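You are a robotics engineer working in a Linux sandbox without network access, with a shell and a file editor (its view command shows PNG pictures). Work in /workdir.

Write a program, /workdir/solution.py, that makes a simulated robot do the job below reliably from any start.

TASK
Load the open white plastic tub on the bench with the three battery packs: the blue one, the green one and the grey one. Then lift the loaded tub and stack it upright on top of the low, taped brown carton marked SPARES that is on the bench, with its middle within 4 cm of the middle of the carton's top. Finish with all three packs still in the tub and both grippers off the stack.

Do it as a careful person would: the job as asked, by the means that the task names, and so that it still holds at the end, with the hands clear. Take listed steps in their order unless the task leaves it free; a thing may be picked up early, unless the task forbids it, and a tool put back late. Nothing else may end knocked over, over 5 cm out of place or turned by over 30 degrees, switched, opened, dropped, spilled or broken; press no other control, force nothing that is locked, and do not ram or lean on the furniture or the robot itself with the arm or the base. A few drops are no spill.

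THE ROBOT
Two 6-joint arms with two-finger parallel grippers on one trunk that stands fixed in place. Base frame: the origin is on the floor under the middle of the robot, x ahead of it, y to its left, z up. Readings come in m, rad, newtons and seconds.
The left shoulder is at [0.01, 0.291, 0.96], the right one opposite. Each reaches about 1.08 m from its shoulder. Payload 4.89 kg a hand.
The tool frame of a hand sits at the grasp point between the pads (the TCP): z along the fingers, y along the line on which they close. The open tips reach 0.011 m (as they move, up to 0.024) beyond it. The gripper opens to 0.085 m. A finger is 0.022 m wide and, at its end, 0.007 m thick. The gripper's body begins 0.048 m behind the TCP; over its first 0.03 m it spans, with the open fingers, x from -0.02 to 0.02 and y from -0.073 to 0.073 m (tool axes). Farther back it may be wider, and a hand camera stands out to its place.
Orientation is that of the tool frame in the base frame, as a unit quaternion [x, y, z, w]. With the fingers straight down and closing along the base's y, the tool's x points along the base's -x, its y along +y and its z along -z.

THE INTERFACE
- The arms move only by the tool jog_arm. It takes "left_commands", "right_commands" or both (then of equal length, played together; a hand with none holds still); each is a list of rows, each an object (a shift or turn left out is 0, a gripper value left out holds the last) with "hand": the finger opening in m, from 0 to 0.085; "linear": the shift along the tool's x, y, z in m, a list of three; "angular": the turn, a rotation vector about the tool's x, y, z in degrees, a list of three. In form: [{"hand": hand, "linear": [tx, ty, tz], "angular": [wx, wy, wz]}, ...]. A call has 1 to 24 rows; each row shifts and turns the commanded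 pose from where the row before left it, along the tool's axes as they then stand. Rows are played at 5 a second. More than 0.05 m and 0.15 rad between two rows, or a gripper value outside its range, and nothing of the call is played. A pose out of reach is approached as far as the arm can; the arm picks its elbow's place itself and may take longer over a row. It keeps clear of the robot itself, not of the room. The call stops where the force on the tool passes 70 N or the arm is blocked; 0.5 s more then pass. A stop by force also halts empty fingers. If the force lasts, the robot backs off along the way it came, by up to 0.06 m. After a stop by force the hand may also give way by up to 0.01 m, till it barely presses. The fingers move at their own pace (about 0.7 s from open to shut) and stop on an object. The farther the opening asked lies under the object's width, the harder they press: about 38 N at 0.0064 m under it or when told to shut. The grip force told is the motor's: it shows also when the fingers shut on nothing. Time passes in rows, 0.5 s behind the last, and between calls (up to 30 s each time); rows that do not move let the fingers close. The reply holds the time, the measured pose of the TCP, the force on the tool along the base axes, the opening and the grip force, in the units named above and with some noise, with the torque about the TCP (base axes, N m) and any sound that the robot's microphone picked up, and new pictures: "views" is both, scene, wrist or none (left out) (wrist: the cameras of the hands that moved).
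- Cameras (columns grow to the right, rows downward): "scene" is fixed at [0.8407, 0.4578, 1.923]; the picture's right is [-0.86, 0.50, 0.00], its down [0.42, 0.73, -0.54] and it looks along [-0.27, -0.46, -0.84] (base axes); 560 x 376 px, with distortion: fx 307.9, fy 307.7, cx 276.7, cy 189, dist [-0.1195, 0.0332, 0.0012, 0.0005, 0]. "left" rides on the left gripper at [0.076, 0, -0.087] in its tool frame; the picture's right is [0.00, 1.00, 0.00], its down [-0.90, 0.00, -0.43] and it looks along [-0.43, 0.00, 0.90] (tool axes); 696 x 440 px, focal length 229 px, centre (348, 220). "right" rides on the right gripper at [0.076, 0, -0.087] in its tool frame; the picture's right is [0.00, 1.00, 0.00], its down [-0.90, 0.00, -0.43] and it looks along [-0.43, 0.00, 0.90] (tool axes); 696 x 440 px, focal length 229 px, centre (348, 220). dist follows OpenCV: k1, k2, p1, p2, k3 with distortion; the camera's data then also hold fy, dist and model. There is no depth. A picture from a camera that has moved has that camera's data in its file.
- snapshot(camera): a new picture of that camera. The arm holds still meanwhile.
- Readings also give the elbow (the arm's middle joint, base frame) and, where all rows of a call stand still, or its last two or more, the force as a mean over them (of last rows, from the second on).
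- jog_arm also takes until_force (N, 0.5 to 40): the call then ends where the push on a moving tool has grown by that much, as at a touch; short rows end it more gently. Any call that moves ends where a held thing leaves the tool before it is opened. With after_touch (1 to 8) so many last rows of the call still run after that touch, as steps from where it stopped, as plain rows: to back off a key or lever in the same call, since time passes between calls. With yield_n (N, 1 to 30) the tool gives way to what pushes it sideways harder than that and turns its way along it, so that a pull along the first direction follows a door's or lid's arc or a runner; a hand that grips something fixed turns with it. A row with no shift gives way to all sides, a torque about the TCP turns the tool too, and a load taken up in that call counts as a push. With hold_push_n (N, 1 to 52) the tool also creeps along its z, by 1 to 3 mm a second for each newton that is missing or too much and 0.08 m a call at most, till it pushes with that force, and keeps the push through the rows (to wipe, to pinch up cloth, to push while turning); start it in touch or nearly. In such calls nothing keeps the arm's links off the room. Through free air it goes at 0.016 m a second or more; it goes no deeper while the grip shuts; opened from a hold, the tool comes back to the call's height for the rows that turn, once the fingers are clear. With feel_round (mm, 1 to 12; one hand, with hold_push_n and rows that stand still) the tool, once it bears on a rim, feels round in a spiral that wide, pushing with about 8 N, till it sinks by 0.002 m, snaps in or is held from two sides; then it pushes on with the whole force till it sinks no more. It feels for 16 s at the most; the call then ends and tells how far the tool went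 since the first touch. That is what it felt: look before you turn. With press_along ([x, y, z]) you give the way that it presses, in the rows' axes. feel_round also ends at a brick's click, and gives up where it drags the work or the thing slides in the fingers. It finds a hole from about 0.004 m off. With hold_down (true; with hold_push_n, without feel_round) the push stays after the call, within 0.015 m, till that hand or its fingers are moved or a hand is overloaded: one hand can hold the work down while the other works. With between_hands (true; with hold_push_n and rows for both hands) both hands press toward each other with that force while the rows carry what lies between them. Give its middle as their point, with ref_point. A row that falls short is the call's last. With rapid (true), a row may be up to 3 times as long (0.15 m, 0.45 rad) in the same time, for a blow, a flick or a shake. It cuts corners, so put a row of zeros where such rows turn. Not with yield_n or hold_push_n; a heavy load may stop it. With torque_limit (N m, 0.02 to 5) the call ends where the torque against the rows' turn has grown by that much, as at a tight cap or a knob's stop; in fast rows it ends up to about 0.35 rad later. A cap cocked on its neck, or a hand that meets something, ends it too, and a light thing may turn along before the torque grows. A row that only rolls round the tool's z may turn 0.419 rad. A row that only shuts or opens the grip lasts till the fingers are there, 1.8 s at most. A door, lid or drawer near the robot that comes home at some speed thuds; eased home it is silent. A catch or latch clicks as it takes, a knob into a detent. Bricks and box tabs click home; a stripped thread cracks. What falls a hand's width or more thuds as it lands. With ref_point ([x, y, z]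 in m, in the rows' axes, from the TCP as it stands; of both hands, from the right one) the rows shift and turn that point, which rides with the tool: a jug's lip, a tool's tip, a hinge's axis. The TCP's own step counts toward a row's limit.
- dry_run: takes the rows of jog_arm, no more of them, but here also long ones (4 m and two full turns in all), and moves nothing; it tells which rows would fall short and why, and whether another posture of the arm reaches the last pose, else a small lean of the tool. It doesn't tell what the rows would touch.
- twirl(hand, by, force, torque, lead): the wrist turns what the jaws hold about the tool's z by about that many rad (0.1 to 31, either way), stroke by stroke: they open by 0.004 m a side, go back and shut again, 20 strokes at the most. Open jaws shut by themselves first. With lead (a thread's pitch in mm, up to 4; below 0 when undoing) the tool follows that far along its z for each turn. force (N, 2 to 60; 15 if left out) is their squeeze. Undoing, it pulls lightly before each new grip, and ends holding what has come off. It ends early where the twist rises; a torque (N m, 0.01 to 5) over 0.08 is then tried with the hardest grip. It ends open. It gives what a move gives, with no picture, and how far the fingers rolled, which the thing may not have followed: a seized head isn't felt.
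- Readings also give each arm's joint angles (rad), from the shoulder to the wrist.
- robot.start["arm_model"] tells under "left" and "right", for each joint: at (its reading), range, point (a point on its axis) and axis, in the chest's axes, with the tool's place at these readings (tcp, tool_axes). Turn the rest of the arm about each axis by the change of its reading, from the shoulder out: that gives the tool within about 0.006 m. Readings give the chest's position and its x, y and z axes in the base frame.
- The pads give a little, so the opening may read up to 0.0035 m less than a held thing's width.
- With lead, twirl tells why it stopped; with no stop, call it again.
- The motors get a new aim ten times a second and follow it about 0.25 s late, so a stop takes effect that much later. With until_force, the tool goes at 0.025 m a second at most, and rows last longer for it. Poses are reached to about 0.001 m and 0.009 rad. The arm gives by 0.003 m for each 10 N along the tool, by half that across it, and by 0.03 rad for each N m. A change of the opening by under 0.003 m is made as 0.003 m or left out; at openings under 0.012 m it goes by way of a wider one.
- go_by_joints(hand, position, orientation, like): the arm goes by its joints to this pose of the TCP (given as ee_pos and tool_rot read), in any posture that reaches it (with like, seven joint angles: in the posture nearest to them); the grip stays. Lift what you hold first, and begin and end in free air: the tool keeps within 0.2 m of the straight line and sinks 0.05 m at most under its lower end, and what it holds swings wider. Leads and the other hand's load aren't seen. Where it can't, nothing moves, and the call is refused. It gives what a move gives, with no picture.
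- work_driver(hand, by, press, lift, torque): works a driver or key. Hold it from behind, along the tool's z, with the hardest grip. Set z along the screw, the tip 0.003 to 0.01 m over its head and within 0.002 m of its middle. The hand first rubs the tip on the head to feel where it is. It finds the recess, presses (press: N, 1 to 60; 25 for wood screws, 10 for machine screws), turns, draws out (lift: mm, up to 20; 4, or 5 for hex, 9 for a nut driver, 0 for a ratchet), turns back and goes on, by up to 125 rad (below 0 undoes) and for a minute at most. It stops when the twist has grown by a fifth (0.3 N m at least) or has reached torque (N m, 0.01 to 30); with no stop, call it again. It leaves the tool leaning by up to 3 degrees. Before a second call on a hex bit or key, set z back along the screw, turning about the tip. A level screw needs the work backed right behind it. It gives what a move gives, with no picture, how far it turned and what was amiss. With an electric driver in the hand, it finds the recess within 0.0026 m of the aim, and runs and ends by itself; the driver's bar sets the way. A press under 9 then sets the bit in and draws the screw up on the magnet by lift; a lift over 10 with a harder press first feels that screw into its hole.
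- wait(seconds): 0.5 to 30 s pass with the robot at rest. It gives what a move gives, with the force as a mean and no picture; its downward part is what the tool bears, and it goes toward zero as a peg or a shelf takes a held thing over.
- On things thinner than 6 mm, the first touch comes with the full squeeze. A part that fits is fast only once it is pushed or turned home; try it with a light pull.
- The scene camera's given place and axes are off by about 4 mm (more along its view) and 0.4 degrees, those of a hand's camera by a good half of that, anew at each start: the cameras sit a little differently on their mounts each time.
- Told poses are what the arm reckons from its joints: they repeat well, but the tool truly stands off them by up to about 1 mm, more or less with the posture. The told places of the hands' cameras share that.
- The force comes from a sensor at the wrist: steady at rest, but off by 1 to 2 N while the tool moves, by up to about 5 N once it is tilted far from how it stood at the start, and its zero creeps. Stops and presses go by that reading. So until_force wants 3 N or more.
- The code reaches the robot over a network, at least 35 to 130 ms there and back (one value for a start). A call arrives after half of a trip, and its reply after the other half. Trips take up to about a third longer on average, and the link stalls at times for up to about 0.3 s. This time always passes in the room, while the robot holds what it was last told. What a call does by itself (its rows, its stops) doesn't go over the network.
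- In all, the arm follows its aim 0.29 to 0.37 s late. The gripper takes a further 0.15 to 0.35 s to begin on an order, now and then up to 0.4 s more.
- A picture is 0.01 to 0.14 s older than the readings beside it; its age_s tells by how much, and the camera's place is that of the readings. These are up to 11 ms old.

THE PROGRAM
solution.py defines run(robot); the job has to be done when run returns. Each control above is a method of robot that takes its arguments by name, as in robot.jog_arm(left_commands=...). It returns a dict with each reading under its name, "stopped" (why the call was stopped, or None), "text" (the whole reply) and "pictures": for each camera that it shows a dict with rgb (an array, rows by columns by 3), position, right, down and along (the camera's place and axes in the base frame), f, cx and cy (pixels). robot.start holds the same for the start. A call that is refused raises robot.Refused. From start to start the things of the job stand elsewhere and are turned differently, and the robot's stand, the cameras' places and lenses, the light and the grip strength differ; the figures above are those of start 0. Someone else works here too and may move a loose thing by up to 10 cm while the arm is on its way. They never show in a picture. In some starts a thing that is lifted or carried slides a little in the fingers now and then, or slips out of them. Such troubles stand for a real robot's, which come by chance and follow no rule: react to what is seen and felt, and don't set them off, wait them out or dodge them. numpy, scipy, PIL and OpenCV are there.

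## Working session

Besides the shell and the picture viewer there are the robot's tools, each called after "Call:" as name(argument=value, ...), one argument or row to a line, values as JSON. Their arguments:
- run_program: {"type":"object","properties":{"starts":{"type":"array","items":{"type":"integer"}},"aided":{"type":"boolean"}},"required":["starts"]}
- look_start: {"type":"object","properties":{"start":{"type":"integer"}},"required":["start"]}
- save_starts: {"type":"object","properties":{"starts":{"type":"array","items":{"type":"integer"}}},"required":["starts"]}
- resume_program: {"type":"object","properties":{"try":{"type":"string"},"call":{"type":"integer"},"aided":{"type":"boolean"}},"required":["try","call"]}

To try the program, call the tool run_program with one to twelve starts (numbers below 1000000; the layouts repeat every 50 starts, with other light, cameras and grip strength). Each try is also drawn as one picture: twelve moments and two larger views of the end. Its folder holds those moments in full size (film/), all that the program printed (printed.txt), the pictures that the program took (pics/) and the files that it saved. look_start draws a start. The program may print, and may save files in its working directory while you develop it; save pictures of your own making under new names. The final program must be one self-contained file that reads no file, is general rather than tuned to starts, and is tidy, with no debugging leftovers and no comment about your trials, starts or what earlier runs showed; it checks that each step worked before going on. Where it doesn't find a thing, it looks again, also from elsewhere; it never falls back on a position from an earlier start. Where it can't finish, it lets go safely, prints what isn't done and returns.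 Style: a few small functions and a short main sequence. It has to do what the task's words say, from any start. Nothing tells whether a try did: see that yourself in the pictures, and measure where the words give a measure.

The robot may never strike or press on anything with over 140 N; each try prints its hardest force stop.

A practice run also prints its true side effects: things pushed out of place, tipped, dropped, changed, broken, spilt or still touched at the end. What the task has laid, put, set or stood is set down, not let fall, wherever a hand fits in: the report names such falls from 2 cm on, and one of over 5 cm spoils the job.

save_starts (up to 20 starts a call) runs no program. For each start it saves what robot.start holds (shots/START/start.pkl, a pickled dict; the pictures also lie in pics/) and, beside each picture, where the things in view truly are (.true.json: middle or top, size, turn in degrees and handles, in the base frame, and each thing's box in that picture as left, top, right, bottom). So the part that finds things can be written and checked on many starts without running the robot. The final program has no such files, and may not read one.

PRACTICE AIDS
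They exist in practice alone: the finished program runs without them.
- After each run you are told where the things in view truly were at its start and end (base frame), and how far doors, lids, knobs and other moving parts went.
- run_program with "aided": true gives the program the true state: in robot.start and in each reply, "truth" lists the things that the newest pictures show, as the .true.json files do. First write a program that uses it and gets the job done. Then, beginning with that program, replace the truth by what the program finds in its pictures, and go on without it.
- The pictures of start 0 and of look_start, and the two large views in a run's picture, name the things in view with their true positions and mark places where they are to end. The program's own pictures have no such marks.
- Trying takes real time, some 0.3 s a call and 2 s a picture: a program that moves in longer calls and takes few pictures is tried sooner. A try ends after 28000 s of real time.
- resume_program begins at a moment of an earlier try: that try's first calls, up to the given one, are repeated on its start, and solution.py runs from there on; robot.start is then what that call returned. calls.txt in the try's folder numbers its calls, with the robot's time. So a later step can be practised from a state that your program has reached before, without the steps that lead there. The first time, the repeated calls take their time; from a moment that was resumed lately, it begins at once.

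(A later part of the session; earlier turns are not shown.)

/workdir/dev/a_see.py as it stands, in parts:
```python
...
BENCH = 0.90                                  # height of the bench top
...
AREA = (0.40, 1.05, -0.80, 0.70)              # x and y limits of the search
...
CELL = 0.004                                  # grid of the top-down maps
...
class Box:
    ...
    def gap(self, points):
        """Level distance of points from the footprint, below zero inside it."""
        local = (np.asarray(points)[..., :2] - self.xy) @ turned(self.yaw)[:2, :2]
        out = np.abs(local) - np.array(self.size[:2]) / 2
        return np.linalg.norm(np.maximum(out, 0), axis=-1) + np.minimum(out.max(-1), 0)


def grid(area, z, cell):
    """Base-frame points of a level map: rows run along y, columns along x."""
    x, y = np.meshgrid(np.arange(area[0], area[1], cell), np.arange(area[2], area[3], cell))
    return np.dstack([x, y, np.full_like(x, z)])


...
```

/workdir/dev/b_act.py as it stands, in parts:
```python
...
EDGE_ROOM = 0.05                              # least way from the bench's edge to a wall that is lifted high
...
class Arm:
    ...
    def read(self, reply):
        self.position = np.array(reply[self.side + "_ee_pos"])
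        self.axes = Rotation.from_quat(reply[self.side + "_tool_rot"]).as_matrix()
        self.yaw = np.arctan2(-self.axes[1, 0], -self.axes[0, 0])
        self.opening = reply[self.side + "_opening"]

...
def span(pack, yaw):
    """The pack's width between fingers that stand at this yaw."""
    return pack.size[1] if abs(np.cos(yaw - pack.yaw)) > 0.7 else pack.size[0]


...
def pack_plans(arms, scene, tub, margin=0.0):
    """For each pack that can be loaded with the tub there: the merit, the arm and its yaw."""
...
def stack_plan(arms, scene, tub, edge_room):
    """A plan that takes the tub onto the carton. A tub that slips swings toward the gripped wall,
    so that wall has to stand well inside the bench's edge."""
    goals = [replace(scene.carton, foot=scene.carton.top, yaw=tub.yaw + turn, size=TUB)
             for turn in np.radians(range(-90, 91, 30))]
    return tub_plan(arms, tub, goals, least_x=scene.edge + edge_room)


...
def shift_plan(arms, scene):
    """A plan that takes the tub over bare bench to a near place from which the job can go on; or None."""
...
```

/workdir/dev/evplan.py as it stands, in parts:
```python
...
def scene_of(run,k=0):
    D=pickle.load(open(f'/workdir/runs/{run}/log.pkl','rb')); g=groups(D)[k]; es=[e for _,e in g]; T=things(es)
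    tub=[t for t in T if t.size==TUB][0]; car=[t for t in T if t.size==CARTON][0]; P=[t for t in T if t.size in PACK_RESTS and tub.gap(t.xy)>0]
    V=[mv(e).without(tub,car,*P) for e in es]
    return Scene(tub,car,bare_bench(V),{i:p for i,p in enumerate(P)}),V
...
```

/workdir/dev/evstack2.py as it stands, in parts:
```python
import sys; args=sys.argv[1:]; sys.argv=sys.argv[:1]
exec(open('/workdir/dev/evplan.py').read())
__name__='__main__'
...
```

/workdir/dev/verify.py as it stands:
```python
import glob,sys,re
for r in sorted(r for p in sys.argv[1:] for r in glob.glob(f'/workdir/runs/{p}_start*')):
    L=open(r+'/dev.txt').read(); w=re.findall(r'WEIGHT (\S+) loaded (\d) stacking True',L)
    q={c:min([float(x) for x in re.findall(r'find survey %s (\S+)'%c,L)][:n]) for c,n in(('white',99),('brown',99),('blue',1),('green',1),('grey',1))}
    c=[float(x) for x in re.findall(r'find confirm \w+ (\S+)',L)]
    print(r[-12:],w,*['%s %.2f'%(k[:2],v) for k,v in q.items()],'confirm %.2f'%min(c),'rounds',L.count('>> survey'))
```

```bash
cd /workdir/dev; cat > evfull.py <<'E'
import sys
exec(open('/workdir/dev/evplan.py').read())
runs={}
for r in sorted(glob.glob('/workdir/runs/0[12]*_start*')):
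    if os.path.exists(r+'/log.pkl') and not r.split('/')[-1].startswith(('011','012','015')): runs[int(r.split('start')[-1])%50]=r.split('/')[-1]
def job(k):
    sc,V=scene_of(runs[k]); out=''
    for _ in range(12):
        if sc.loose:
            pl=pack_plans(arms,sc,sc.tub)
            if pl:
                c=max(pl,key=lambda c:pl[c][0]); out+=pl[c][1].side[0] if span(sc.loose[c],pl[c][2])<.05 else pl[c][1].side[0].upper(); p=sc.loose.pop(c); sc.bare=sc.bare|(p.gap(grid(AREA,BENCH,CELL))<.01); continue
        elif stack_plan(arms,sc,sc.tub,EDGE_ROOM): return f'{k}:{out}'
        p=shift_plan(arms,sc)
        if not p: return f'{k}:{out} STUCK' if sc.loose or not stack_plan(arms,sc,sc.tub,-9) else f'{k}:{out} edge'
        sc.bare=sc.bare|(sc.tub.gap(grid(AREA,BENCH,CELL))<.01); sc.tub=p[3]; out+='>'
    return f'{k}:{out} LOOP'
import multiprocessing.pool as mp
print(len(runs),*[job(k) for k in sorted(runs)])
E
time python3 evfull.py
```

```text
40 0:>ll>l 1:r>ll 2:lll 3:>lll 4:ll>r 5:>lll 6:rr>l 7:llr 8:>lll 9:lll 10:llr 11:r>ll 12:R>ll 13:>lll 14:rr>l 15:rr>L 16:rr>l 17:r>ll 18:lll 19:ll>l 20:lll 21:>R>ll 22:lll 23:r>ll 24:r>r>l 25:lll 26:lrl 27:>lll 28:>lll 29:rr>l 30:llr 31:r>ll 32:rr>l 33:lll 34:rrr 35:rr>l 36:r>ll 37:rr>l 38:rrr 39:>lll
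real	0m18.901s
user	0m17.538s
sys	0m1.284s
```

Call:
run_program(
  starts=[121,123,124,125,126,127,128,129,130,131,132,133],
  aided=true,
)

```text
start 121: the program ran to its end; ended at 329 s after 174 calls; force stops 0; side effects: none; picture: runs/021_start121/film.png
truly, at the start (base frame, m): battery pack middle [0.738, 0.158, 0.927], turned 74.0 degrees; storage tub middle [0.722, -0.069, 1.0], turned -56.0 degrees; battery pack middle [0.83, 0.246, 0.927], turned 62.0 degrees; battery pack middle [0.674, 0.124, 0.927], turned 91.0 degrees; cardboard box middle [0.684, -0.43, 0.955], turned 99.0 degrees
truly, at the end (base frame, m): storage tub middle [0.681, -0.429, 1.109], turned -57.0 degrees; cardboard box middle [0.684, -0.43, 0.955], turned 99.0 degrees; vice screw bar middle [0.536, 0.62, 0.946], turned to 0.0 degrees (shut 0.0, open 200.0); vice jaw middle [0.611, 0.62, 0.97], slid to 0.0 (shut 0.0, open 0.08); sanding block middle [0.69, 0.41, 0.915], turned -85.0 degrees
truly, parts that move: sweep key slides from 0 (shut) to 2 (open) mm: -0 at the start, -0 to -0 on the way, -0 at the end; vice jaw slides from 0 (shut) to 80 (open) mm: 0 at the start, 0 to 0 on the way, 0 at the end; servo tester switch slides from 0 (shut) to 10 (open) mm: 0 at the start, 0 to 0 on the way, 0 at the end; vice screw bar turns from 0 (shut) to 200 (open) degrees: 0 at the start, 0 to 0 on the way, 0 at the end; servo dial turns from 0 (shut) to 120 (open) degrees: 0 at the start, 0 to 0 on the way, 0 at the end; test key slides from 0 (shut) to 2 (open) mm: -0 at the start, -0 to -0 on the way, -0 at the end; servo horn turns from -70 (shut) to 70 (open) degrees: 22 at the start, 22 to 22 on the way, 22 at the end; output key slides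 from 0 (shut) to 2 (open) mm: -0 at the start, -0 to -0 on the way, -0 at the end
Done: the loaded tub stands on the carton.

start 123: the program ran to its end; ended at 302 s after 151 calls; force stops 0; side effects: none; picture: runs/021_start123/film.png
truly, at the start (base frame, m): battery pack middle [0.655, 0.16, 0.927], turned 18.0 degrees; storage tub middle [0.703, -0.046, 1.0], turned -50.0 degrees; battery pack middle [0.647, 0.276, 0.927], turned 12.0 degrees; battery pack middle [0.745, 0.212, 0.927], turned -82.0 degrees; cardboard box middle [0.691, -0.356, 0.955], turned -106.0 degrees
truly, at the end (base frame, m): storage tub middle [0.692, -0.36, 1.11], turned -95.0 degrees; cardboard box middle [0.691, -0.356, 0.955], turned -106.0 degrees; vice screw bar middle [0.536, 0.62, 0.946], turned to 0.0 degrees (shut 0.0, open 200.0); vice jaw middle [0.611, 0.62, 0.97], slid to 0.0 (shut 0.0, open 0.08); sanding block middle [0.69, 0.41, 0.915], turned -85.0 degrees
truly, parts that move: sweep key slides from 0 (shut) to 2 (open) mm: -0 at the start, -0 to -0 on the way, -0 at the end; vice jaw slides from 0 (shut) to 80 (open) mm: 0 at the start, 0 to 0 on the way, 0 at the end; servo tester switch slides from 0 (shut) to 10 (open) mm: 0 at the start, 0 to 0 on the way, 0 at the end; vice screw bar turns from 0 (shut) to 200 (open) degrees: 0 at the start, 0 to 0 on the way, 0 at the end; servo dial turns from 0 (shut) to 120 (open) degrees: 0 at the start, 0 to 0 on the way, 0 at the end; test key slides from 0 (shut) to 2 (open) mm: -0 at the start, -0 to -0 on the way, -0 at the end; servo horn turns from -70 (shut) to 70 (open) degrees: 22 at the start, 22 to 22 on the way, 22 at the end; output key slides from 0 (shut) to 2 (open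) mm: -0 at the start, -0 to -0 on the way, -0 at the end
Done: the loaded tub stands on the carton.

start 124: the program ran to its end; ended at 366 s after 187 calls; force stops 0; side effects: none; picture: runs/021_start124/film.png
truly, at the start (base frame, m): battery pack middle [0.694, 0.071, 0.927], turned 89.0 degrees; storage tub middle [0.699, -0.17, 1.0], turned 31.0 degrees; battery pack middle [0.737, -0.027, 0.927], turned 9.0 degrees; battery pack middle [0.784, 0.136, 0.927], turned -177.0 degrees; cardboard box middle [0.72, -0.42, 0.955], turned -90.0 degrees
truly, at the end (base frame, m): storage tub middle [0.72, -0.423, 1.11], turned 106.0 degrees; cardboard box middle [0.72, -0.42, 0.955], turned -90.0 degrees; vice screw bar middle [0.536, 0.62, 0.946], turned to 0.0 degrees (shut 0.0, open 200.0); vice jaw middle [0.611, 0.62, 0.97], slid to 0.0 (shut 0.0, open 0.08); sanding block middle [0.69, 0.41, 0.915], turned -85.0 degrees
truly, parts that move: sweep key slides from 0 (shut) to 2 (open) mm: -0 at the start, -0 to -0 on the way, -0 at the end; vice jaw slides from 0 (shut) to 80 (open) mm: 0 at the start, 0 to 0 on the way, 0 at the end; servo tester switch slides from 0 (shut) to 10 (open) mm: 0 at the start, 0 to 0 on the way, 0 at the end; vice screw bar turns from 0 (shut) to 200 (open) degrees: 0 at the start, 0 to 0 on the way, 0 at the end; servo dial turns from 0 (shut) to 120 (open) degrees: 0 at the start, 0 to 0 on the way, 0 at the end; test key slides from 0 (shut) to 2 (open) mm: -0 at the start, -0 to -0 on the way, -0 at the end; servo horn turns from -70 (shut) to 70 (open) degrees: 22 at the start, 22 to 22 on the way, 22 at the end; output key slides from 0 (shut) to 2 (open) mm: -0 at the start, -0 to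 -0 on the way, -0 at the end
Done: the loaded tub stands on the carton.

start 125: the program ran to its end; ended at 237 s after 115 calls; force stops 0; side effects: none; picture: runs/021_start125/film.png
truly, at the start (base frame, m): battery pack middle [0.613, 0.288, 0.927], turned -26.0 degrees; storage tub middle [0.643, -0.078, 1.0], turned -47.0 degrees; battery pack middle [0.722, 0.18, 0.927], turned -134.0 degrees; battery pack middle [0.74, 0.308, 0.927], turned 24.0 degrees; cardboard box middle [0.648, -0.461, 0.955], turned 67.0 degrees
truly, at the end (base frame, m): battery pack middle [0.677, -0.492, 1.041], turned 44.0 degrees; storage tub middle [0.645, -0.462, 1.109], turned -47.0 degrees; battery pack middle [0.615, -0.431, 1.041], turned -137.0 degrees; battery pack middle [0.649, -0.459, 1.041], turned 42.0 degrees; cardboard box middle [0.648, -0.461, 0.955], turned 67.0 degrees; vice jaw middle [0.561, 0.67, 0.97], slid to 0.0 (shut 0.0, open 0.08); vice screw bar middle [0.486, 0.67, 0.946], turned to 0.0 degrees (shut 0.0, open 200.0); sanding block middle [0.64, 0.46, 0.915], turned -85.0 degrees
truly, parts that move: servo horn turns from -70 (shut) to 70 (open) degrees: 22 at the start, 22 to 22 on the way, 22 at the end; sweep key slides from 0 (shut) to 2 (open) mm: -0 at the start, -0 to -0 on the way, -0 at the end; servo dial turns from 0 (shut) to 120 (open) degrees: 0 at the start, 0 to 0 on the way, 0 at the end; vice jaw slides from 0 (shut) to 80 (open) mm: 0 at the start, 0 to 0 on the way, 0 at the end; output key slides from 0 (shut) to 2 (open) mm: -0 at the start, -0 to -0 on the way, -0 at the end; servo tester switch slides from 0 (shut) to 10 (open) mm: 0 at the start, 0 to 0 on the way, 0 at the end;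 voltage dial turns from 0 (shut) to 120 (open) degrees: 0 at the start, 0 to 0 on the way, 0 at the end; vice screw bar turns from 0 (shut) to 200 (open) degrees: 0 at the start, 0 to 0 on the way, 0 at the end
Done: the loaded tub stands on the carton.

start 126: the program ran to its end; ended at 250 s after 119 calls; force stops 0; side effects: none; picture: runs/021_start126/film.png
truly, at the start (base frame, m): battery pack middle [0.603, 0.241, 0.927], turned 11.0 degrees; storage tub middle [0.574, -0.072, 1.0], turned 94.0 degrees; battery pack middle [0.655, 0.136, 0.927], turned -158.0 degrees; battery pack middle [0.579, 0.351, 0.927], turned -135.0 degrees; cardboard box middle [0.608, -0.405, 0.955], turned 1.0 degrees
truly, at the end (base frame, m): battery pack middle [0.612, -0.41, 1.041], turned 4.0 degrees; storage tub middle [0.609, -0.406, 1.11], turned 95.0 degrees; battery pack middle [0.615, -0.449, 1.041], turned -175.0 degrees; battery pack middle [0.612, -0.366, 1.041], turned -176.0 degrees; cardboard box middle [0.608, -0.405, 0.955], turned 1.0 degrees; vice jaw middle [0.511, 0.67, 0.97], slid to 0.0 (shut 0.0, open 0.08); vice screw bar middle [0.436, 0.67, 0.946], turned to 0.0 degrees (shut 0.0, open 200.0); sanding block middle [0.59, 0.46, 0.915], turned -85.0 degrees
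truly, parts that move: servo horn turns from -70 (shut) to 70 (open) degrees: 22 at the start, 22 to 22 on the way, 22 at the end; servo dial turns from 0 (shut) to 120 (open) degrees: 0 at the start, 0 to 0 on the way, 0 at the end; servo tester switch slides from 0 (shut) to 10 (open) mm: 0 at the start, 0 to 0 on the way, 0 at the end; sweep key slides from 0 (shut) to 2 (open) mm: -0 at the start, -0 to -0 on the way, -0 at the end; vice jaw slides from 0 (shut) to 80 (open) mm: 0 at the start, 0 to 0 on the way, 0 at the end; charge key slides from 0 (shut) to 2 (open) mm: -0 at the start, -0 to -0 on the way, -0 at the end; voltage dial turns from 0 (shut) to 120 (open) degrees: 0 at the start, 0 to 0 on the way, 0 at the end; output key slides from 0 (shut) to 2 (open) mm: -0 at the start, -0 to -0 on the way, -0 at the end
Done: the loaded tub stands on the carton.

start 127: the program ran to its end; ended at 403 s after 208 calls; force stops 0; side effects: none; picture: runs/021_start127/film.png
truly, at the start (base frame, m): battery pack middle [0.719, 0.171, 0.927], turned 80.0 degrees; storage tub middle [0.712, -0.031, 1.0], turned -158.0 degrees; battery pack middle [0.628, 0.289, 0.927], turned -144.0 degrees; battery pack middle [0.805, 0.21, 0.927], turned -143.0 degrees; cardboard box middle [0.717, -0.354, 0.955], turned 87.0 degrees
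truly, at the end (base frame, m): storage tub middle [0.717, -0.358, 1.109], turned -114.0 degrees; cardboard box middle [0.717, -0.354, 0.955], turned 87.0 degrees; vice screw bar middle [0.536, 0.67, 0.946], turned to 0.0 degrees (shut 0.0, open 200.0); vice jaw middle [0.611, 0.67, 0.97], slid to 0.0 (shut 0.0, open 0.08); sanding block middle [0.69, 0.46, 0.915], turned -85.0 degrees
truly, parts that move: servo tester switch slides from 0 (shut) to 10 (open) mm: 0 at the start, 0 to 0 on the way, 0 at the end; sweep key slides from 0 (shut) to 2 (open) mm: -0 at the start, -0 to -0 on the way, -0 at the end; vice jaw slides from 0 (shut) to 80 (open) mm: 0 at the start, 0 to 0 on the way, 0 at the end; servo dial turns from 0 (shut) to 120 (open) degrees: 0 at the start, 0 to 0 on the way, 0 at the end; servo horn turns from -70 (shut) to 70 (open) degrees: 22 at the start, 22 to 22 on the way, 22 at the end; vice screw bar turns from 0 (shut) to 200 (open) degrees: 0 at the start, 0 to 0 on the way, 0 at the end; test key slides from 0 (shut) to 2 (open) mm: -0 at the start, -0 to -0 on the way, -0 at the end; voltage dial turns from 0 (shut) to 120 (open) degrees: 0 at the start, 0 to 0 on the way, 0 at the end
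Setback: stopped in row 5 (left hand): the held thing left the tool; the commanded pose is now the measured one
Done: the loaded tub stands on the carton.

start 128: the program ran to its end; ended at 364 s after 166 calls; force stops 0; side effects: none; picture: runs/021_start128/film.png
truly, at the start (base frame, m): battery pack middle [0.749, 0.133, 0.927], turned 27.0 degrees; storage tub middle [0.662, -0.105, 1.0], turned -1.0 degrees; battery pack middle [0.788, 0.302, 0.927], turned 85.0 degrees; battery pack middle [0.719, 0.258, 0.927], turned -104.0 degrees; cardboard box middle [0.645, -0.354, 0.955], turned -158.0 degrees
truly, at the end (base frame, m): storage tub middle [0.645, -0.356, 1.109], turned -1.0 degrees; cardboard box middle [0.645, -0.354, 0.955], turned -158.0 degrees; vice jaw middle [0.561, 0.67, 0.97], slid to 0.0 (shut 0.0, open 0.08); vice screw bar middle [0.486, 0.67, 0.946], turned to 0.0 degrees (shut 0.0, open 200.0); sanding block middle [0.64, 0.46, 0.915], turned -85.0 degrees
truly, parts that move: servo horn turns from -70 (shut) to 70 (open) degrees: 22 at the start, 22 to 22 on the way, 22 at the end; sweep key slides from 0 (shut) to 2 (open) mm: -0 at the start, -0 to -0 on the way, -0 at the end; servo tester switch slides from 0 (shut) to 10 (open) mm: 0 at the start, 0 to 0 on the way, 0 at the end; servo dial turns from 0 (shut) to 120 (open) degrees: 0 at the start, 0 to 0 on the way, 0 at the end; vice jaw slides from 0 (shut) to 80 (open) mm: 0 at the start, 0 to 0 on the way, 0 at the end; voltage dial turns from 0 (shut) to 120 (open) degrees: 0 at the start, 0 to 0 on the way, 0 at the end; vice screw bar turns from 0 (shut) to 200 (open) degrees: 0 at the start, 0 to 0 on the way, 0 at the end; test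 key slides from 0 (shut) to 2 (open) mm: -0 at the start, -0 to -0 on the way, -0 at the end
Setback: the grey thing has moved
Done: the loaded tub stands on the carton.

start 129: the program ran to its end; ended at 297 s after 151 calls; force stops 0; side effects: none; picture: runs/021_start129/film.png
truly, at the start (base frame, m): battery pack middle [0.627, 0.1, 0.927], turned 71.0 degrees; storage tub middle [0.708, -0.083, 1.0], turned 101.0 degrees; battery pack middle [0.754, 0.26, 0.927], turned -107.0 degrees; battery pack middle [0.612, 0.217, 0.927], turned -83.0 degrees; cardboard box middle [0.648, -0.454, 0.955], turned 156.0 degrees
truly, at the end (base frame, m): storage tub middle [0.648, -0.454, 1.109], turned 102.0 degrees; cardboard box middle [0.648, -0.454, 0.955], turned 156.0 degrees; vice jaw middle [0.561, 0.62, 0.97], slid to 0.0 (shut 0.0, open 0.08); vice screw bar middle [0.486, 0.62, 0.946], turned to 0.0 degrees (shut 0.0, open 200.0); sanding block middle [0.64, 0.41, 0.915], turned -85.0 degrees
truly, parts that move: servo horn turns from -70 (shut) to 70 (open) degrees: 22 at the start, 22 to 22 on the way, 22 at the end; sweep key slides from 0 (shut) to 2 (open) mm: -0 at the start, -0 to -0 on the way, -0 at the end; servo dial turns from 0 (shut) to 120 (open) degrees: 0 at the start, 0 to 0 on the way, 0 at the end; servo tester switch slides from 0 (shut) to 10 (open) mm: 0 at the start, 0 to 0 on the way, 0 at the end; vice jaw slides from 0 (shut) to 80 (open) mm: 0 at the start, 0 to 0 on the way, 0 at the end; vice screw bar turns from 0 (shut) to 200 (open) degrees: 0 at the start, 0 to 0 on the way, 0 at the end; test key slides from 0 (shut) to 2 (open) mm: -0 at the start, -0 to -0 on the way, -0 at the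 end; output key slides from 0 (shut) to 2 (open) mm: -0 at the start, -0 to -0 on the way, -0 at the end
Done: the loaded tub stands on the carton.

start 130: the program ran to its end; ended at 250 s after 118 calls; force stops 0; side effects: none; picture: runs/021_start130/film.png
truly, at the start (base frame, m): battery pack middle [0.586, 0.319, 0.927], turned 87.0 degrees; storage tub middle [0.596, 0.02, 1.0], turned 94.0 degrees; battery pack middle [0.791, 0.272, 0.927], turned 75.0 degrees; battery pack middle [0.636, 0.211, 0.927], turned -71.0 degrees; cardboard box middle [0.671, -0.412, 0.955], turned 84.0 degrees
truly, at the end (base frame, m): battery pack middle [0.676, -0.455, 1.041], turned 0.0 degrees; storage tub middle [0.673, -0.415, 1.11], turned 94.0 degrees; cardboard box middle [0.671, -0.412, 0.955], turned 84.0 degrees; vice jaw middle [0.561, 0.67, 0.97], slid to 0.0 (shut 0.0, open 0.08); vice screw bar middle [0.486, 0.67, 0.946], turned to 0.0 degrees (shut 0.0, open 200.0); sanding block middle [0.64, 0.46, 0.915], turned -85.0 degrees
truly, parts that move: servo horn turns from -70 (shut) to 70 (open) degrees: 22 at the start, 22 to 22 on the way, 22 at the end; sweep key slides from 0 (shut) to 2 (open) mm: -0 at the start, -0 to -0 on the way, -0 at the end; servo tester switch slides from 0 (shut) to 10 (open) mm: 0 at the start, 0 to 0 on the way, 0 at the end; servo dial turns from 0 (shut) to 120 (open) degrees: 0 at the start, 0 to 0 on the way, 0 at the end; vice jaw slides from 0 (shut) to 80 (open) mm: 0 at the start, 0 to 0 on the way, 0 at the end; voltage dial turns from 0 (shut) to 120 (open) degrees: 0 at the start, 0 to 0 on the way, 0 at the end; vice screw bar turns from 0 (shut) to 200 (open) degrees: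 0 at the start, 0 to 0 on the way, 0 at the end; flux remover bottle trigger turns from 0 (shut) to 20 (open) degrees: -0 at the start, -0 to -0 on the way, -0 at the end
Done: the loaded tub stands on the carton.

start 131: the program ran to its end; ended at 302 s after 151 calls; force stops 0; side effects: none; picture: runs/021_start131/film.png
truly, at the start (base frame, m): battery pack middle [0.628, 0.153, 0.927], turned -71.0 degrees; storage tub middle [0.658, -0.081, 1.0], turned 57.0 degrees; battery pack middle [0.718, 0.195, 0.927], turned -14.0 degrees; battery pack middle [0.759, 0.275, 0.927], turned 175.0 degrees; cardboard box middle [0.647, -0.402, 0.955], turned -24.0 degrees
truly, at the end (base frame, m): storage tub middle [0.644, -0.399, 1.11], turned 72.0 degrees; battery pack middle [0.632, -0.443, 1.041], turned 163.0 degrees; cardboard box middle [0.647, -0.402, 0.955], turned -24.0 degrees; vice jaw middle [0.561, 0.62, 0.97], slid to 0.0 (shut 0.0, open 0.08); vice screw bar middle [0.486, 0.62, 0.946], turned to 0.0 degrees (shut 0.0, open 200.0); sanding block middle [0.64, 0.41, 0.915], turned -85.0 degrees
truly, parts that move: servo horn turns from -70 (shut) to 70 (open) degrees: 22 at the start, 22 to 22 on the way, 22 at the end; sweep key slides from 0 (shut) to 2 (open) mm: -0 at the start, -0 to -0 on the way, -0 at the end; servo dial turns from 0 (shut) to 120 (open) degrees: 0 at the start, 0 to 0 on the way, 0 at the end; servo tester switch slides from 0 (shut) to 10 (open) mm: 0 at the start, 0 to 0 on the way, 0 at the end; vice jaw slides from 0 (shut) to 80 (open) mm: 0 at the start, 0 to 0 on the way, 0 at the end; vice screw bar turns from 0 (shut) to 200 (open) degrees: 0 at the start, 0 to 0 on the way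, 0 at the end; test key slides from 0 (shut) to 2 (open) mm: -0 at the start, -0 to -0 on the way, -0 at the end; flux remover bottle trigger turns from 0 (shut) to 20 (open) degrees: -0 at the start, -0 to -0 on the way, -0 at the end
Done: the loaded tub stands on the carton.

start 132: the program ran to its end; ended at 296 s after 151 calls; force stops 0; side effects: none; picture: runs/021_start132/film.png
truly, at the start (base frame, m): battery pack middle [0.581, 0.003, 0.927], turned -174.0 degrees; storage tub middle [0.675, -0.138, 1.0], turned -143.0 degrees; battery pack middle [0.728, 0.203, 0.927], turned -69.0 degrees; battery pack middle [0.643, 0.154, 0.927], turned -29.0 degrees; cardboard box middle [0.67, -0.37, 0.955], turned -90.0 degrees
truly, at the end (base frame, m): storage tub middle [0.671, -0.374, 1.11], turned -113.0 degrees; cardboard box middle [0.67, -0.37, 0.955], turned -90.0 degrees; vice jaw middle [0.561, 0.67, 0.97], slid to 0.0 (shut 0.0, open 0.08); vice screw bar middle [0.486, 0.67, 0.946], turned to 0.0 degrees (shut 0.0, open 200.0); sanding block middle [0.64, 0.46, 0.915], turned -85.0 degrees
truly, parts that move: servo horn turns from -70 (shut) to 70 (open) degrees: 22 at the start, 22 to 22 on the way, 22 at the end; sweep key slides from 0 (shut) to 2 (open) mm: -0 at the start, -0 to -0 on the way, -0 at the end; servo tester switch slides from 0 (shut) to 10 (open) mm: 0 at the start, 0 to 0 on the way, 0 at the end; servo dial turns from 0 (shut) to 120 (open) degrees: 0 at the start, 0 to 0 on the way, 0 at the end; vice jaw slides from 0 (shut) to 80 (open) mm: 0 at the start, 0 to 0 on the way, 0 at the end; voltage dial turns from 0 (shut) to 120 (open) degrees: 0 at the start, 0 to 0 on the way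, 0 at the end; vice screw bar turns from 0 (shut) to 200 (open) degrees: 0 at the start, 0 to 0 on the way, 0 at the end; test key slides from 0 (shut) to 2 (open) mm: -0 at the start, -0 to -0 on the way, -0 at the end
Done: the loaded tub stands on the carton.

start 133: the program ran to its end; ended at 235 s after 119 calls; force stops 0; side effects: none; picture: runs/021_start133/film.png
truly, at the start (base frame, m): battery pack middle [0.582, 0.404, 0.927], turned 169.0 degrees; storage tub middle [0.644, 0.025, 1.0], turned -16.0 degrees; battery pack middle [0.681, 0.199, 0.927], turned 55.0 degrees; battery pack middle [0.646, 0.321, 0.927], turned 84.0 degrees; cardboard box middle [0.652, -0.352, 0.955], turned 105.0 degrees
truly, at the end (base frame, m): battery pack middle [0.647, -0.347, 1.041], turned 73.0 degrees; storage tub middle [0.652, -0.353, 1.109], turned -16.0 degrees; battery pack middle [0.61, -0.34, 1.041], turned 74.0 degrees; cardboard box middle [0.652, -0.352, 0.955], turned 105.0 degrees; vice jaw middle [0.561, 0.72, 0.97], slid to 0.0 (shut 0.0, open 0.08); vice screw bar middle [0.486, 0.72, 0.946], turned to 0.0 degrees (shut 0.0, open 200.0); sanding block middle [0.64, 0.51, 0.915], turned -85.0 degrees
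truly, parts that move: servo horn turns from -70 (shut) to 70 (open) degrees: 22 at the start, 22 to 22 on the way, 22 at the end; servo tester switch slides from 0 (shut) to 10 (open) mm: 0 at the start, 0 to 0 on the way, 0 at the end; sweep key slides from 0 (shut) to 2 (open) mm: -0 at the start, -0 to -0 on the way, -0 at the end; servo dial turns from 0 (shut) to 120 (open) degrees: 0 at the start, 0 to 0 on the way, 0 at the end; output key slides from 0 (shut) to 2 (open) mm: -0 at the start, -0 to -0 on the way, -0 at the end; voltage dial turns from 0 (shut) to 120 (open) degrees: 0 at the start, 0 to 0 on the way, 0 at the end; vice jaw slides from 0 (shut) to 80 (open) mm: 0 at the start, 0 to 0 on the way, 0 at the end; vice screw bar turns from 0 (shut) to 200 (open) degrees: 0 at the start, 0 to 0 on the way, 0 at the end
Done: the loaded tub stands on the carton.
```

```bash
cd /workdir/dev; python3 verify.py 021
```

```text
021_start121 [('6.98', '3')] wh 0.56 br 0.79 bl 0.92 gr 0.89 gr 0.83 confirm 0.82 rounds 4
021_start123 [('6.78', '3')] wh 0.66 br 0.85 bl 0.94 gr 0.90 gr 0.79 confirm 0.89 rounds 4
021_start124 [('7.05', '3')] wh 0.67 br 0.76 bl 0.92 gr 0.87 gr 0.80 confirm 0.84 rounds 5
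021_start125 [('7.12', '3')] wh 0.50 br 0.83 bl 0.94 gr 0.90 gr 0.67 confirm 0.85 rounds 3
021_start126 [('6.87', '3')] wh 0.75 br 0.89 bl 0.96 gr 0.93 gr 0.83 confirm 0.83 rounds 3
021_start127 [('6.66', '3')] wh 0.57 br 0.75 bl 0.92 gr 0.89 gr 0.76 confirm 0.75 rounds 5
021_start128 [('7.10', '3')] wh 0.59 br 0.80 bl 0.93 gr 0.87 gr 0.79 confirm 0.67 rounds 4
021_start129 [('6.70', '3')] wh 0.66 br 0.84 bl 0.92 gr 0.87 gr 0.85 confirm 0.75 rounds 4
021_start130 [('6.74', '3')] wh 0.78 br 0.86 bl 0.96 gr 0.89 gr 0.82 confirm 0.88 rounds 3
021_start131 [('6.94', '3')] wh 0.60 br 0.79 bl 0.82 gr 0.83 gr 0.69 confirm 0.86 rounds 4
021_start132 [('6.86', '3')] wh 0.67 br 0.68 bl 0.90 gr 0.86 gr 0.73 confirm 0.77 rounds 4
021_start133 [('6.88', '3')] wh 0.65 br 0.73 bl 0.91 gr 0.91 gr 0.74 confirm 0.85 rounds 3
```

```bash
cd /workdir && cat dev/mk.sh && sh dev/mk.sh final && wc solution.py && sed -n 1,330p solution.py
```

```text
cd /workdir; if [ "$1" = final ]; then cat dev/a_see.py dev/b_act.py > solution.py; else (cat dev/a_see.py dev/b_act.py; echo; echo "_TRACED = [n for n in ('survey','load_pack','move_tub','shift_plan','right_tub') if n in globals()]"; cat dev/z_log.py) > solution.py; fi; python3 -c "import ast;ast.parse(open('solution.py').read())"
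  805  4683 37309 solution.py
"""Load three battery packs into the white tub, then stack the tub on the brown carton.

The hand cameras look over the bench, and boxes of the known sizes are fitted to the edges and colours in
their pictures. Each round of the main loop starts from such a look and does what is due: it loads the
packs (moving the tub into reach first, if need be), or it takes the tub by a wall, weighs it and stacks it.
A step that fails its check puts down what the hand holds, and the next round looks again from more sides.
"""
import copy
import itertools
from contextlib import contextmanager, suppress
from dataclasses import dataclass, field, replace

import cv2
import numpy as np
from scipy.spatial.transform import Rotation

BENCH = 0.90                                  # height of the bench top
PACK = (0.070, 0.036, 0.055)                  # length, width, height
TUB = (0.235, 0.090, 0.200)
CARTON = (0.200, 0.210, 0.110)
WALL = 0.003                                  # thickness of the tub's walls and floor
FLAT, ON_END = (0.070, 0.055, 0.036), (0.055, 0.036, 0.070)
PACK_RESTS = (PACK, FLAT, ON_END)             # the ways in which a pack can lie
ROUNDING = 0.0007                             # how far a pack's round edges draw its outline in
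COLOURS = ("blue", "green", "grey")
AREA = (0.40, 1.05, -0.80, 0.70)              # x and y limits of the search
BLACK = np.float32([-3.5, 0, 0])              # in the channels of colour_channels
WOOD_WARMTH = 0.2                             # the same, for the bench top
CELL = 0.004                                  # grid of the top-down maps


# ---------------------------------------------------------------- geometry

def turned(yaw):
    cos, sin = np.cos(yaw), np.sin(yaw)
    return np.array([[cos, -sin, 0], [sin, cos, 0], [0, 0, 1]])


def wrap(angle, period=2 * np.pi):
    return (angle + period / 2) % period - period / 2


def lattice(*axes):
    return np.array(list(itertools.product(*axes)), float)


@dataclass(frozen=True)
class Box:
    """An upright cuboid; yaw is the direction of its first side."""
    x: float
    y: float
    foot: float
    yaw: float
    size: tuple

    @property
    def xy(self):
        return np.array([self.x, self.y])

    @property
    def along(self):
        return turned(self.yaw)[:2, 0]

    @property
    def across(self):
        return turned(self.yaw)[:2, 1]

    @property
    def top(self):
        return self.foot + self.size[2]

    def place(self, points):
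        """Points given from the middle of the foot, in the base frame."""
        return np.asarray(points) @ turned(self.yaw).T + (self.x, self.y, self.foot)

    def hull(self, grow=0.0):
        length, width, height = self.size
        sides = np.array([-1, 1])
        return self.place(lattice(sides * (length / 2 + grow), sides * (width / 2 + grow),
                                  np.linspace(0, height + grow, 8)))

    def gap(self, points):
        """Level distance of points from the footprint, below zero inside it."""
        local = (np.asarray(points)[..., :2] - self.xy) @ turned(self.yaw)[:2, :2]
        out = np.abs(local) - np.array(self.size[:2]) / 2
        return np.linalg.norm(np.maximum(out, 0), axis=-1) + np.minimum(out.max(-1), 0)


def grid(area, z, cell):
    """Base-frame points of a level map: rows run along y, columns along x."""
    x, y = np.meshgrid(np.arange(area[0], area[1], cell), np.arange(area[2], area[3], cell))
    return np.dstack([x, y, np.full_like(x, z)])


def around(thing, radius):
    return thing.x - radius, thing.x + radius, thing.y - radius, thing.y + radius


# ---------------------------------------------------------------- seeing

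def edge_field(channels, faint=0.02, power=1.0):
    """Edge strength times the cosine and sine of twice the edge normal's angle."""
    gx = cv2.Scharr(channels, -1, 1, 0, scale=1 / 32)
    gy = cv2.Scharr(channels, -1, 0, 1, scale=1 / 32)
    xx, yy, xy = (gx * gx).sum(2), (gy * gy).sum(2), (gx * gy).sum(2)
    return np.dstack([xx - yy, 2 * xy]) / ((xx + yy + faint ** 2) ** power)[..., None]


def colour_channels(rgb):
    """Log brightness, warmth (red against blue) and greenness."""
    red, green, blue = np.moveaxis(np.log((rgb.astype(np.float32) + 8) / 263), 2, 0)
    return cv2.GaussianBlur(np.dstack([green, red - blue, green - (red + blue) / 2]), (0, 0), 0.8)


def colour_share(name, channels, glare=1):
    """How well (0 to 1) each pixel has the named colour. Overexposed ones count as `glare` for white and grey."""
    light, warm, green = np.moveaxis(channels, -1, 0)

    def over(value, edge, soft):
        return np.clip((value - edge) / soft + 0.5, 0, 1)

    if name == "blue":
        return over(-warm, 0.4, 0.2) * over(0.3, green, 0.2)
    if name == "green":
        return over(green, 0.2, 0.1) * over(warm, -0.8, 0.2)
    if name == "brown":
        return over(warm, 0.38, 0.1)
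    if name == "wood":
        return over(warm, 0.08, 0.04) * over(0.42, warm, 0.1) * over(0.05, abs(green), 0.04) * over(light, -1.1, 0.2)
    neutral = over(0.11, warm, 0.08) * over(warm, -0.3, 0.1) * over(0.1, abs(green), 0.1)
    return np.where(light > -0.025, np.float32(glare), neutral * over(light, -1.2, 0.3))


class View:
    """A hand camera's picture, with the parts that the hand covers left out."""

    def __init__(self, picture, covered):
        self.eye = np.array(picture["position"])
        self.axes = np.array([picture["right"], picture["down"], picture["along"]])
        self.focal, self.centre = picture["f"], np.array([picture["cx"], picture["cy"]]) - 0.5
        self.channels = colour_channels(picture["rgb"])
        self.edges = edge_field(self.channels)
        self.crests = edge_field(self.channels, power=0.6)
        self.clear = 1 - self.silhouette(covered)

    def pixels(self, points):
        seen = (points - self.eye) @ self.axes.T
        return self.focal * seen[..., :2] / np.maximum(seen[..., 2:], 0.004) + self.centre

    def silhouette(self, hulls):
        mask = np.zeros(self.channels.shape[:2], np.float32)
        for hull in hulls:
            cv2.fillConvexPoly(mask, cv2.convexHull(self.pixels(hull).round().astype(np.int32)), 1.0)
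        return mask

    def sample(self, image, points):
        """The image's values at a two-dimensional array of base-frame points."""
        return cv2.remap(image, self.pixels(points).astype(np.float32), None, cv2.INTER_LINEAR)

    def without(self, *boxes):
        """The same view with these things blanked out."""
        view = copy.copy(self)
        view.clear = self.clear * (1 - self.silhouette([box.hull(0.003) for box in boxes if box]))
        return view


def colour_cast(view):
    """A camera's colour cast, taken from the pale wood, which is most of what is bright on the bench."""
    points = grid(AREA, BENCH, CELL)
    light, warm, green = view.sample(view.channels, points)[view.sample(view.clear, points) > 0.9].T
    pale = (light > min(np.percentile(light, 90) - 0.3, -0.3)) & (light < -0.04) & (abs(green) < 0.15)
    return np.float32([0, np.percentile(warm[pale], 70) - WOOD_WARMTH, np.median(green[pale])]) if pale.any() else 0


def outline(box, eye):
    """Points and directions (in the box's own frame) along the edges that face the eye."""
    local_eye = turned(box.yaw).T @ (eye - (box.x, box.y, box.foot + box.size[2] / 2))
    half = np.array(box.size) / 2 - (ROUNDING if box.size in PACK_RESTS else 0)
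    points, directions = [], []
    for axis, first, second in itertools.product(range(3), (-1, 1), (-1, 1)):
        across = [k for k in range(3) if k != axis]
        signs = np.array([first, second])
        facing = local_eye[across] * signs - half[across]
        on_top = axis < 2 and second == 1
        if on_top or (facing.max() > 0.01 and facing.min() < 0):
            steps = np.linspace(-1, 1, 12 if on_top else 4) * (half[axis] - 0.007)
            for inset in (0, WALL) if on_top and box.size == TUB else (0,):
                edge = np.zeros((len(steps), 3))
                edge[:, axis], edge[:, across] = steps, signs * (half[across] - (inset, 0))
                points.append(edge + (0, 0, box.size[2] / 2))
                directions.append(np.tile(np.eye(3)[axis], (len(steps), 1)))
    return np.vstack(points), np.vstack(directions)


def edge_match(views, box, shifts, kind):
    """Mean edge response along the outline for each shift (x, y, z, yaw)."""
    total, count = 0.0, 1e-6
    turns = Rotation.from_euler("z", box.yaw + shifts[:, 3:]).as_matrix()
    for view in views:
        local, directions = outline(box, view.eye)
        points = box.place(local)
        weight = view.sample(view.clear, points[None])[0]
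        along = view.pixels(box.place(local + 0.001 * directions)) - view.pixels(points)
        angle = 2 * np.arctan2(along[:, 1], along[:, 0])
        normal = -np.stack([np.cos(angle), np.sin(angle)], 1) * weight[:, None]
        moved = local @ turns.transpose(0, 2, 1) + (shifts[:, None, :3] + (box.x, box.y, box.foot))
        total = total + (view.sample(getattr(view, kind), moved) * normal).sum((1, 2))
        count += weight.sum()
    return total / count


def refine(views, box):
    """Fit the box's outline to the pictures by a pattern search."""
    pattern = lattice(*[(0, -1, 1)] * 4) * (1, 1, 1.5, 2 / box.size[0])
    for step in np.repeat((0.002, 0.001, 0.0005, 0.00025), 3):
        dx, dy, dz, dyaw = pattern[np.argmax(edge_match(views, box, pattern * step, "crests"))] * step
        box = Box(box.x + dx, box.y + dy, box.foot + dz, box.yaw + dyaw, box.size)
    return box


def colours_at(views, box):
    """The pixels inside the box's silhouette, and those in a ring round it."""
    inside, ring = [BLACK], [BLACK]
    for view in views:
        core, near, far = (view.silhouette([box.hull(grow)]) * view.clear > 0 for grow in (-0.002, 0.004, 0.012))
        inside.append(view.channels[core])
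        ring.append(view.channels[far & ~near])
    return np.vstack(inside), np.vstack(ring)


def strip(length, width, offset, yaw, radius):
    """Averaging kernel over a rectangle that lies `offset` to the side of the middle (all in cells)."""
    y, x = np.mgrid[-radius:radius + 1, -radius:radius + 1]
    along, across = x * np.cos(yaw) + y * np.sin(yaw), y * np.cos(yaw) - x * np.sin(yaw) - offset
    kernel = (abs(along) < length / 2) * np.clip(width / 2 - abs(across) + 0.5, 0, 1)
    return (kernel / kernel.sum()).astype(np.float32)


def candidates(views, size, foot, colour, area, count=6):
    """The places where a top face of this size and colour shows best in the rectified views."""
    cell = 0.0025 if size in PACK_RESTS else CELL
    points = grid(area, foot + size[2], cell)
    edges, tint, weight = 0.0, 0.0, 0.3
    for view in views:
        clear = cv2.erode(view.sample(view.clear, points), np.ones((3, 3)))
        channels = view.sample(view.channels, points)
        edges = edges + edge_field(channels, faint=0.06) * clear[..., None]
        tint, weight = tint + colour_share(colour, channels) * clear, weight + clear
    edges, tint = edges / weight[..., None], tint / weight
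    length, width = size[0] / cell, size[1] / cell
    radius = int(np.hypot(length, width) / 2) + 2

    def mean(image, *rectangle):
        return cv2.filter2D(image, -1, strip(*rectangle, radius), borderType=cv2.BORDER_CONSTANT)

    best, best_yaw = np.full(tint.shape, -9.0), np.zeros(tint.shape)
    for yaw in np.linspace(0, np.pi, radius + 6, endpoint=False):
        ends = edges @ np.float32([np.cos(2 * yaw), np.sin(2 * yaw)])
        sides = [mean(-ends, length - 3, 2, side * width / 2, yaw) for side in (-1, 1)]
        sides += [mean(ends, width - 3, 2, side * length / 2, yaw + np.pi / 2) for side in (-1, 1)]
        score = np.mean(sides, 0) + 0.5 * np.min(sides, 0) + mean(tint, length, width, 0, yaw)
        best_yaw[score > best] = yaw
        best = np.maximum(best, score)
    peaks = np.argwhere(best == cv2.dilate(best, np.ones((7, 7))))
    peaks = peaks[np.argsort(-best[tuple(peaks.T)])[:count]]
    return [Box(*points[row, col, :2], foot, best_yaw[row, col], size) for row, col in peaks]


def quality(views, box, colour):
    """High where the outline lies on edges and the colour fills it and stops there."""
    inside, ring = colours_at(views, box)
    fill = colour_share(colour, inside).mean() / 0.5
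    if colour == "grey":
        fill -= 5 * sum(colour_share(tint, inside).mean() for tint in ("blue", "green", "brown"))
    elif box.size == FLAT:                                                  # its white label lies on top
        fill = min(2.5 * fill, fill + colour_share("white", inside).mean() / 0.5 - 0.4)
    match = edge_match(views, box, np.zeros((1, 4)), "edges")[0]
    return match * np.clip(fill, 0, 1) - 0.4 * colour_share(colour, ring, glare=0).mean()


def ranked(views, colour, sizes, feet, area, guess=None):
    """Fitted boxes with their quality, the best first. The one at the expected place is favoured."""
    fits = [refine(views, box) for size, foot in itertools.product(sizes, feet)
            for box in candidates(views, size, foot, colour, area)]
    scored = [(quality(views, box, colour), box) for box in fits]
    if guess:
        box = refine(views, guess)
        scored.append((quality(views, box, colour) + 0.1, box))
    return sorted(scored, key=lambda fit: -fit[0])


def find(views, colour, sizes, least, feet=(BENCH,), area=AREA, guess=None, possible=bool):
    """The best possible box of these sizes and foot heights, or None if its quality is under `least`."""
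    for score, box in ranked(views, colour, sizes, feet, area, guess):
        if score >= least and possible(box):
            return replace(box, foot=min(feet, key=lambda foot: abs(foot - box.foot)),
                           yaw=guess.yaw + wrap(box.yaw - guess.yaw, np.pi) if guess else box.yaw)
    return None


def bare_bench(views):
    """Map over AREA of where some view shows bare wood at the bench's height."""
    points = grid(AREA, BENCH, CELL)
    wood = [colour_share("wood", view.sample(view.channels, points)) * view.sample(view.clear, points)
            for view in views]
    return cv2.medianBlur((np.max(wood, 0) > 0.5).astype(np.uint8), 5) > 0


def hand_hulls(position, axes, opening):
    """Convex pieces that enclose the fingers and the front of the gripper's body."""
    half, tip = opening / 2, 0.025 - 1.8 * opening ** 2
    pieces = [lattice((-0.018, 0.018), (-0.04, 0.04), (-0.048, -0.085))]
    for side in (-1, 1):
        pad = lattice((-0.013, 0.013), (half - 0.002, half + 0.015), (tip - 0.045, tip + 0.002))
        links = np.vstack([lattice((-0.015, 0.015), (half - 0.002, half + 0.035), (tip - 0.042,)),
                           lattice((-0.021, 0.021), (0.008, 0.072), (-0.075,))])
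        pieces += [pad * (1, side, 1), links * (1, side, 1)]
    return [piece @ axes.T + position for piece in pieces]


# ---------------------------------------------------------------- moving

STRETCH = 0.81                                # farthest use of upper arm and forearm
HIGH = 1.26                                   # tool height for travel and for looking round
PACK_GRIP = 0.004                             # tool height over a pack's top when gripping it
WALL_GRIP = 0.025                             # tool depth under the rim when gripping the tub
DEEPEST = 0.081                               # tool depth at which the camera mount nears the rim
SLOTS = (0.0, -0.043, 0.043)                  # the packs' places along the tub
TUB_WEIGHT, PACK_WEIGHT = 2.85, 1.35          # newtons
EDGE_ROOM = 0.05                              # least way from the bench's edge to a wall that is lifted high
```

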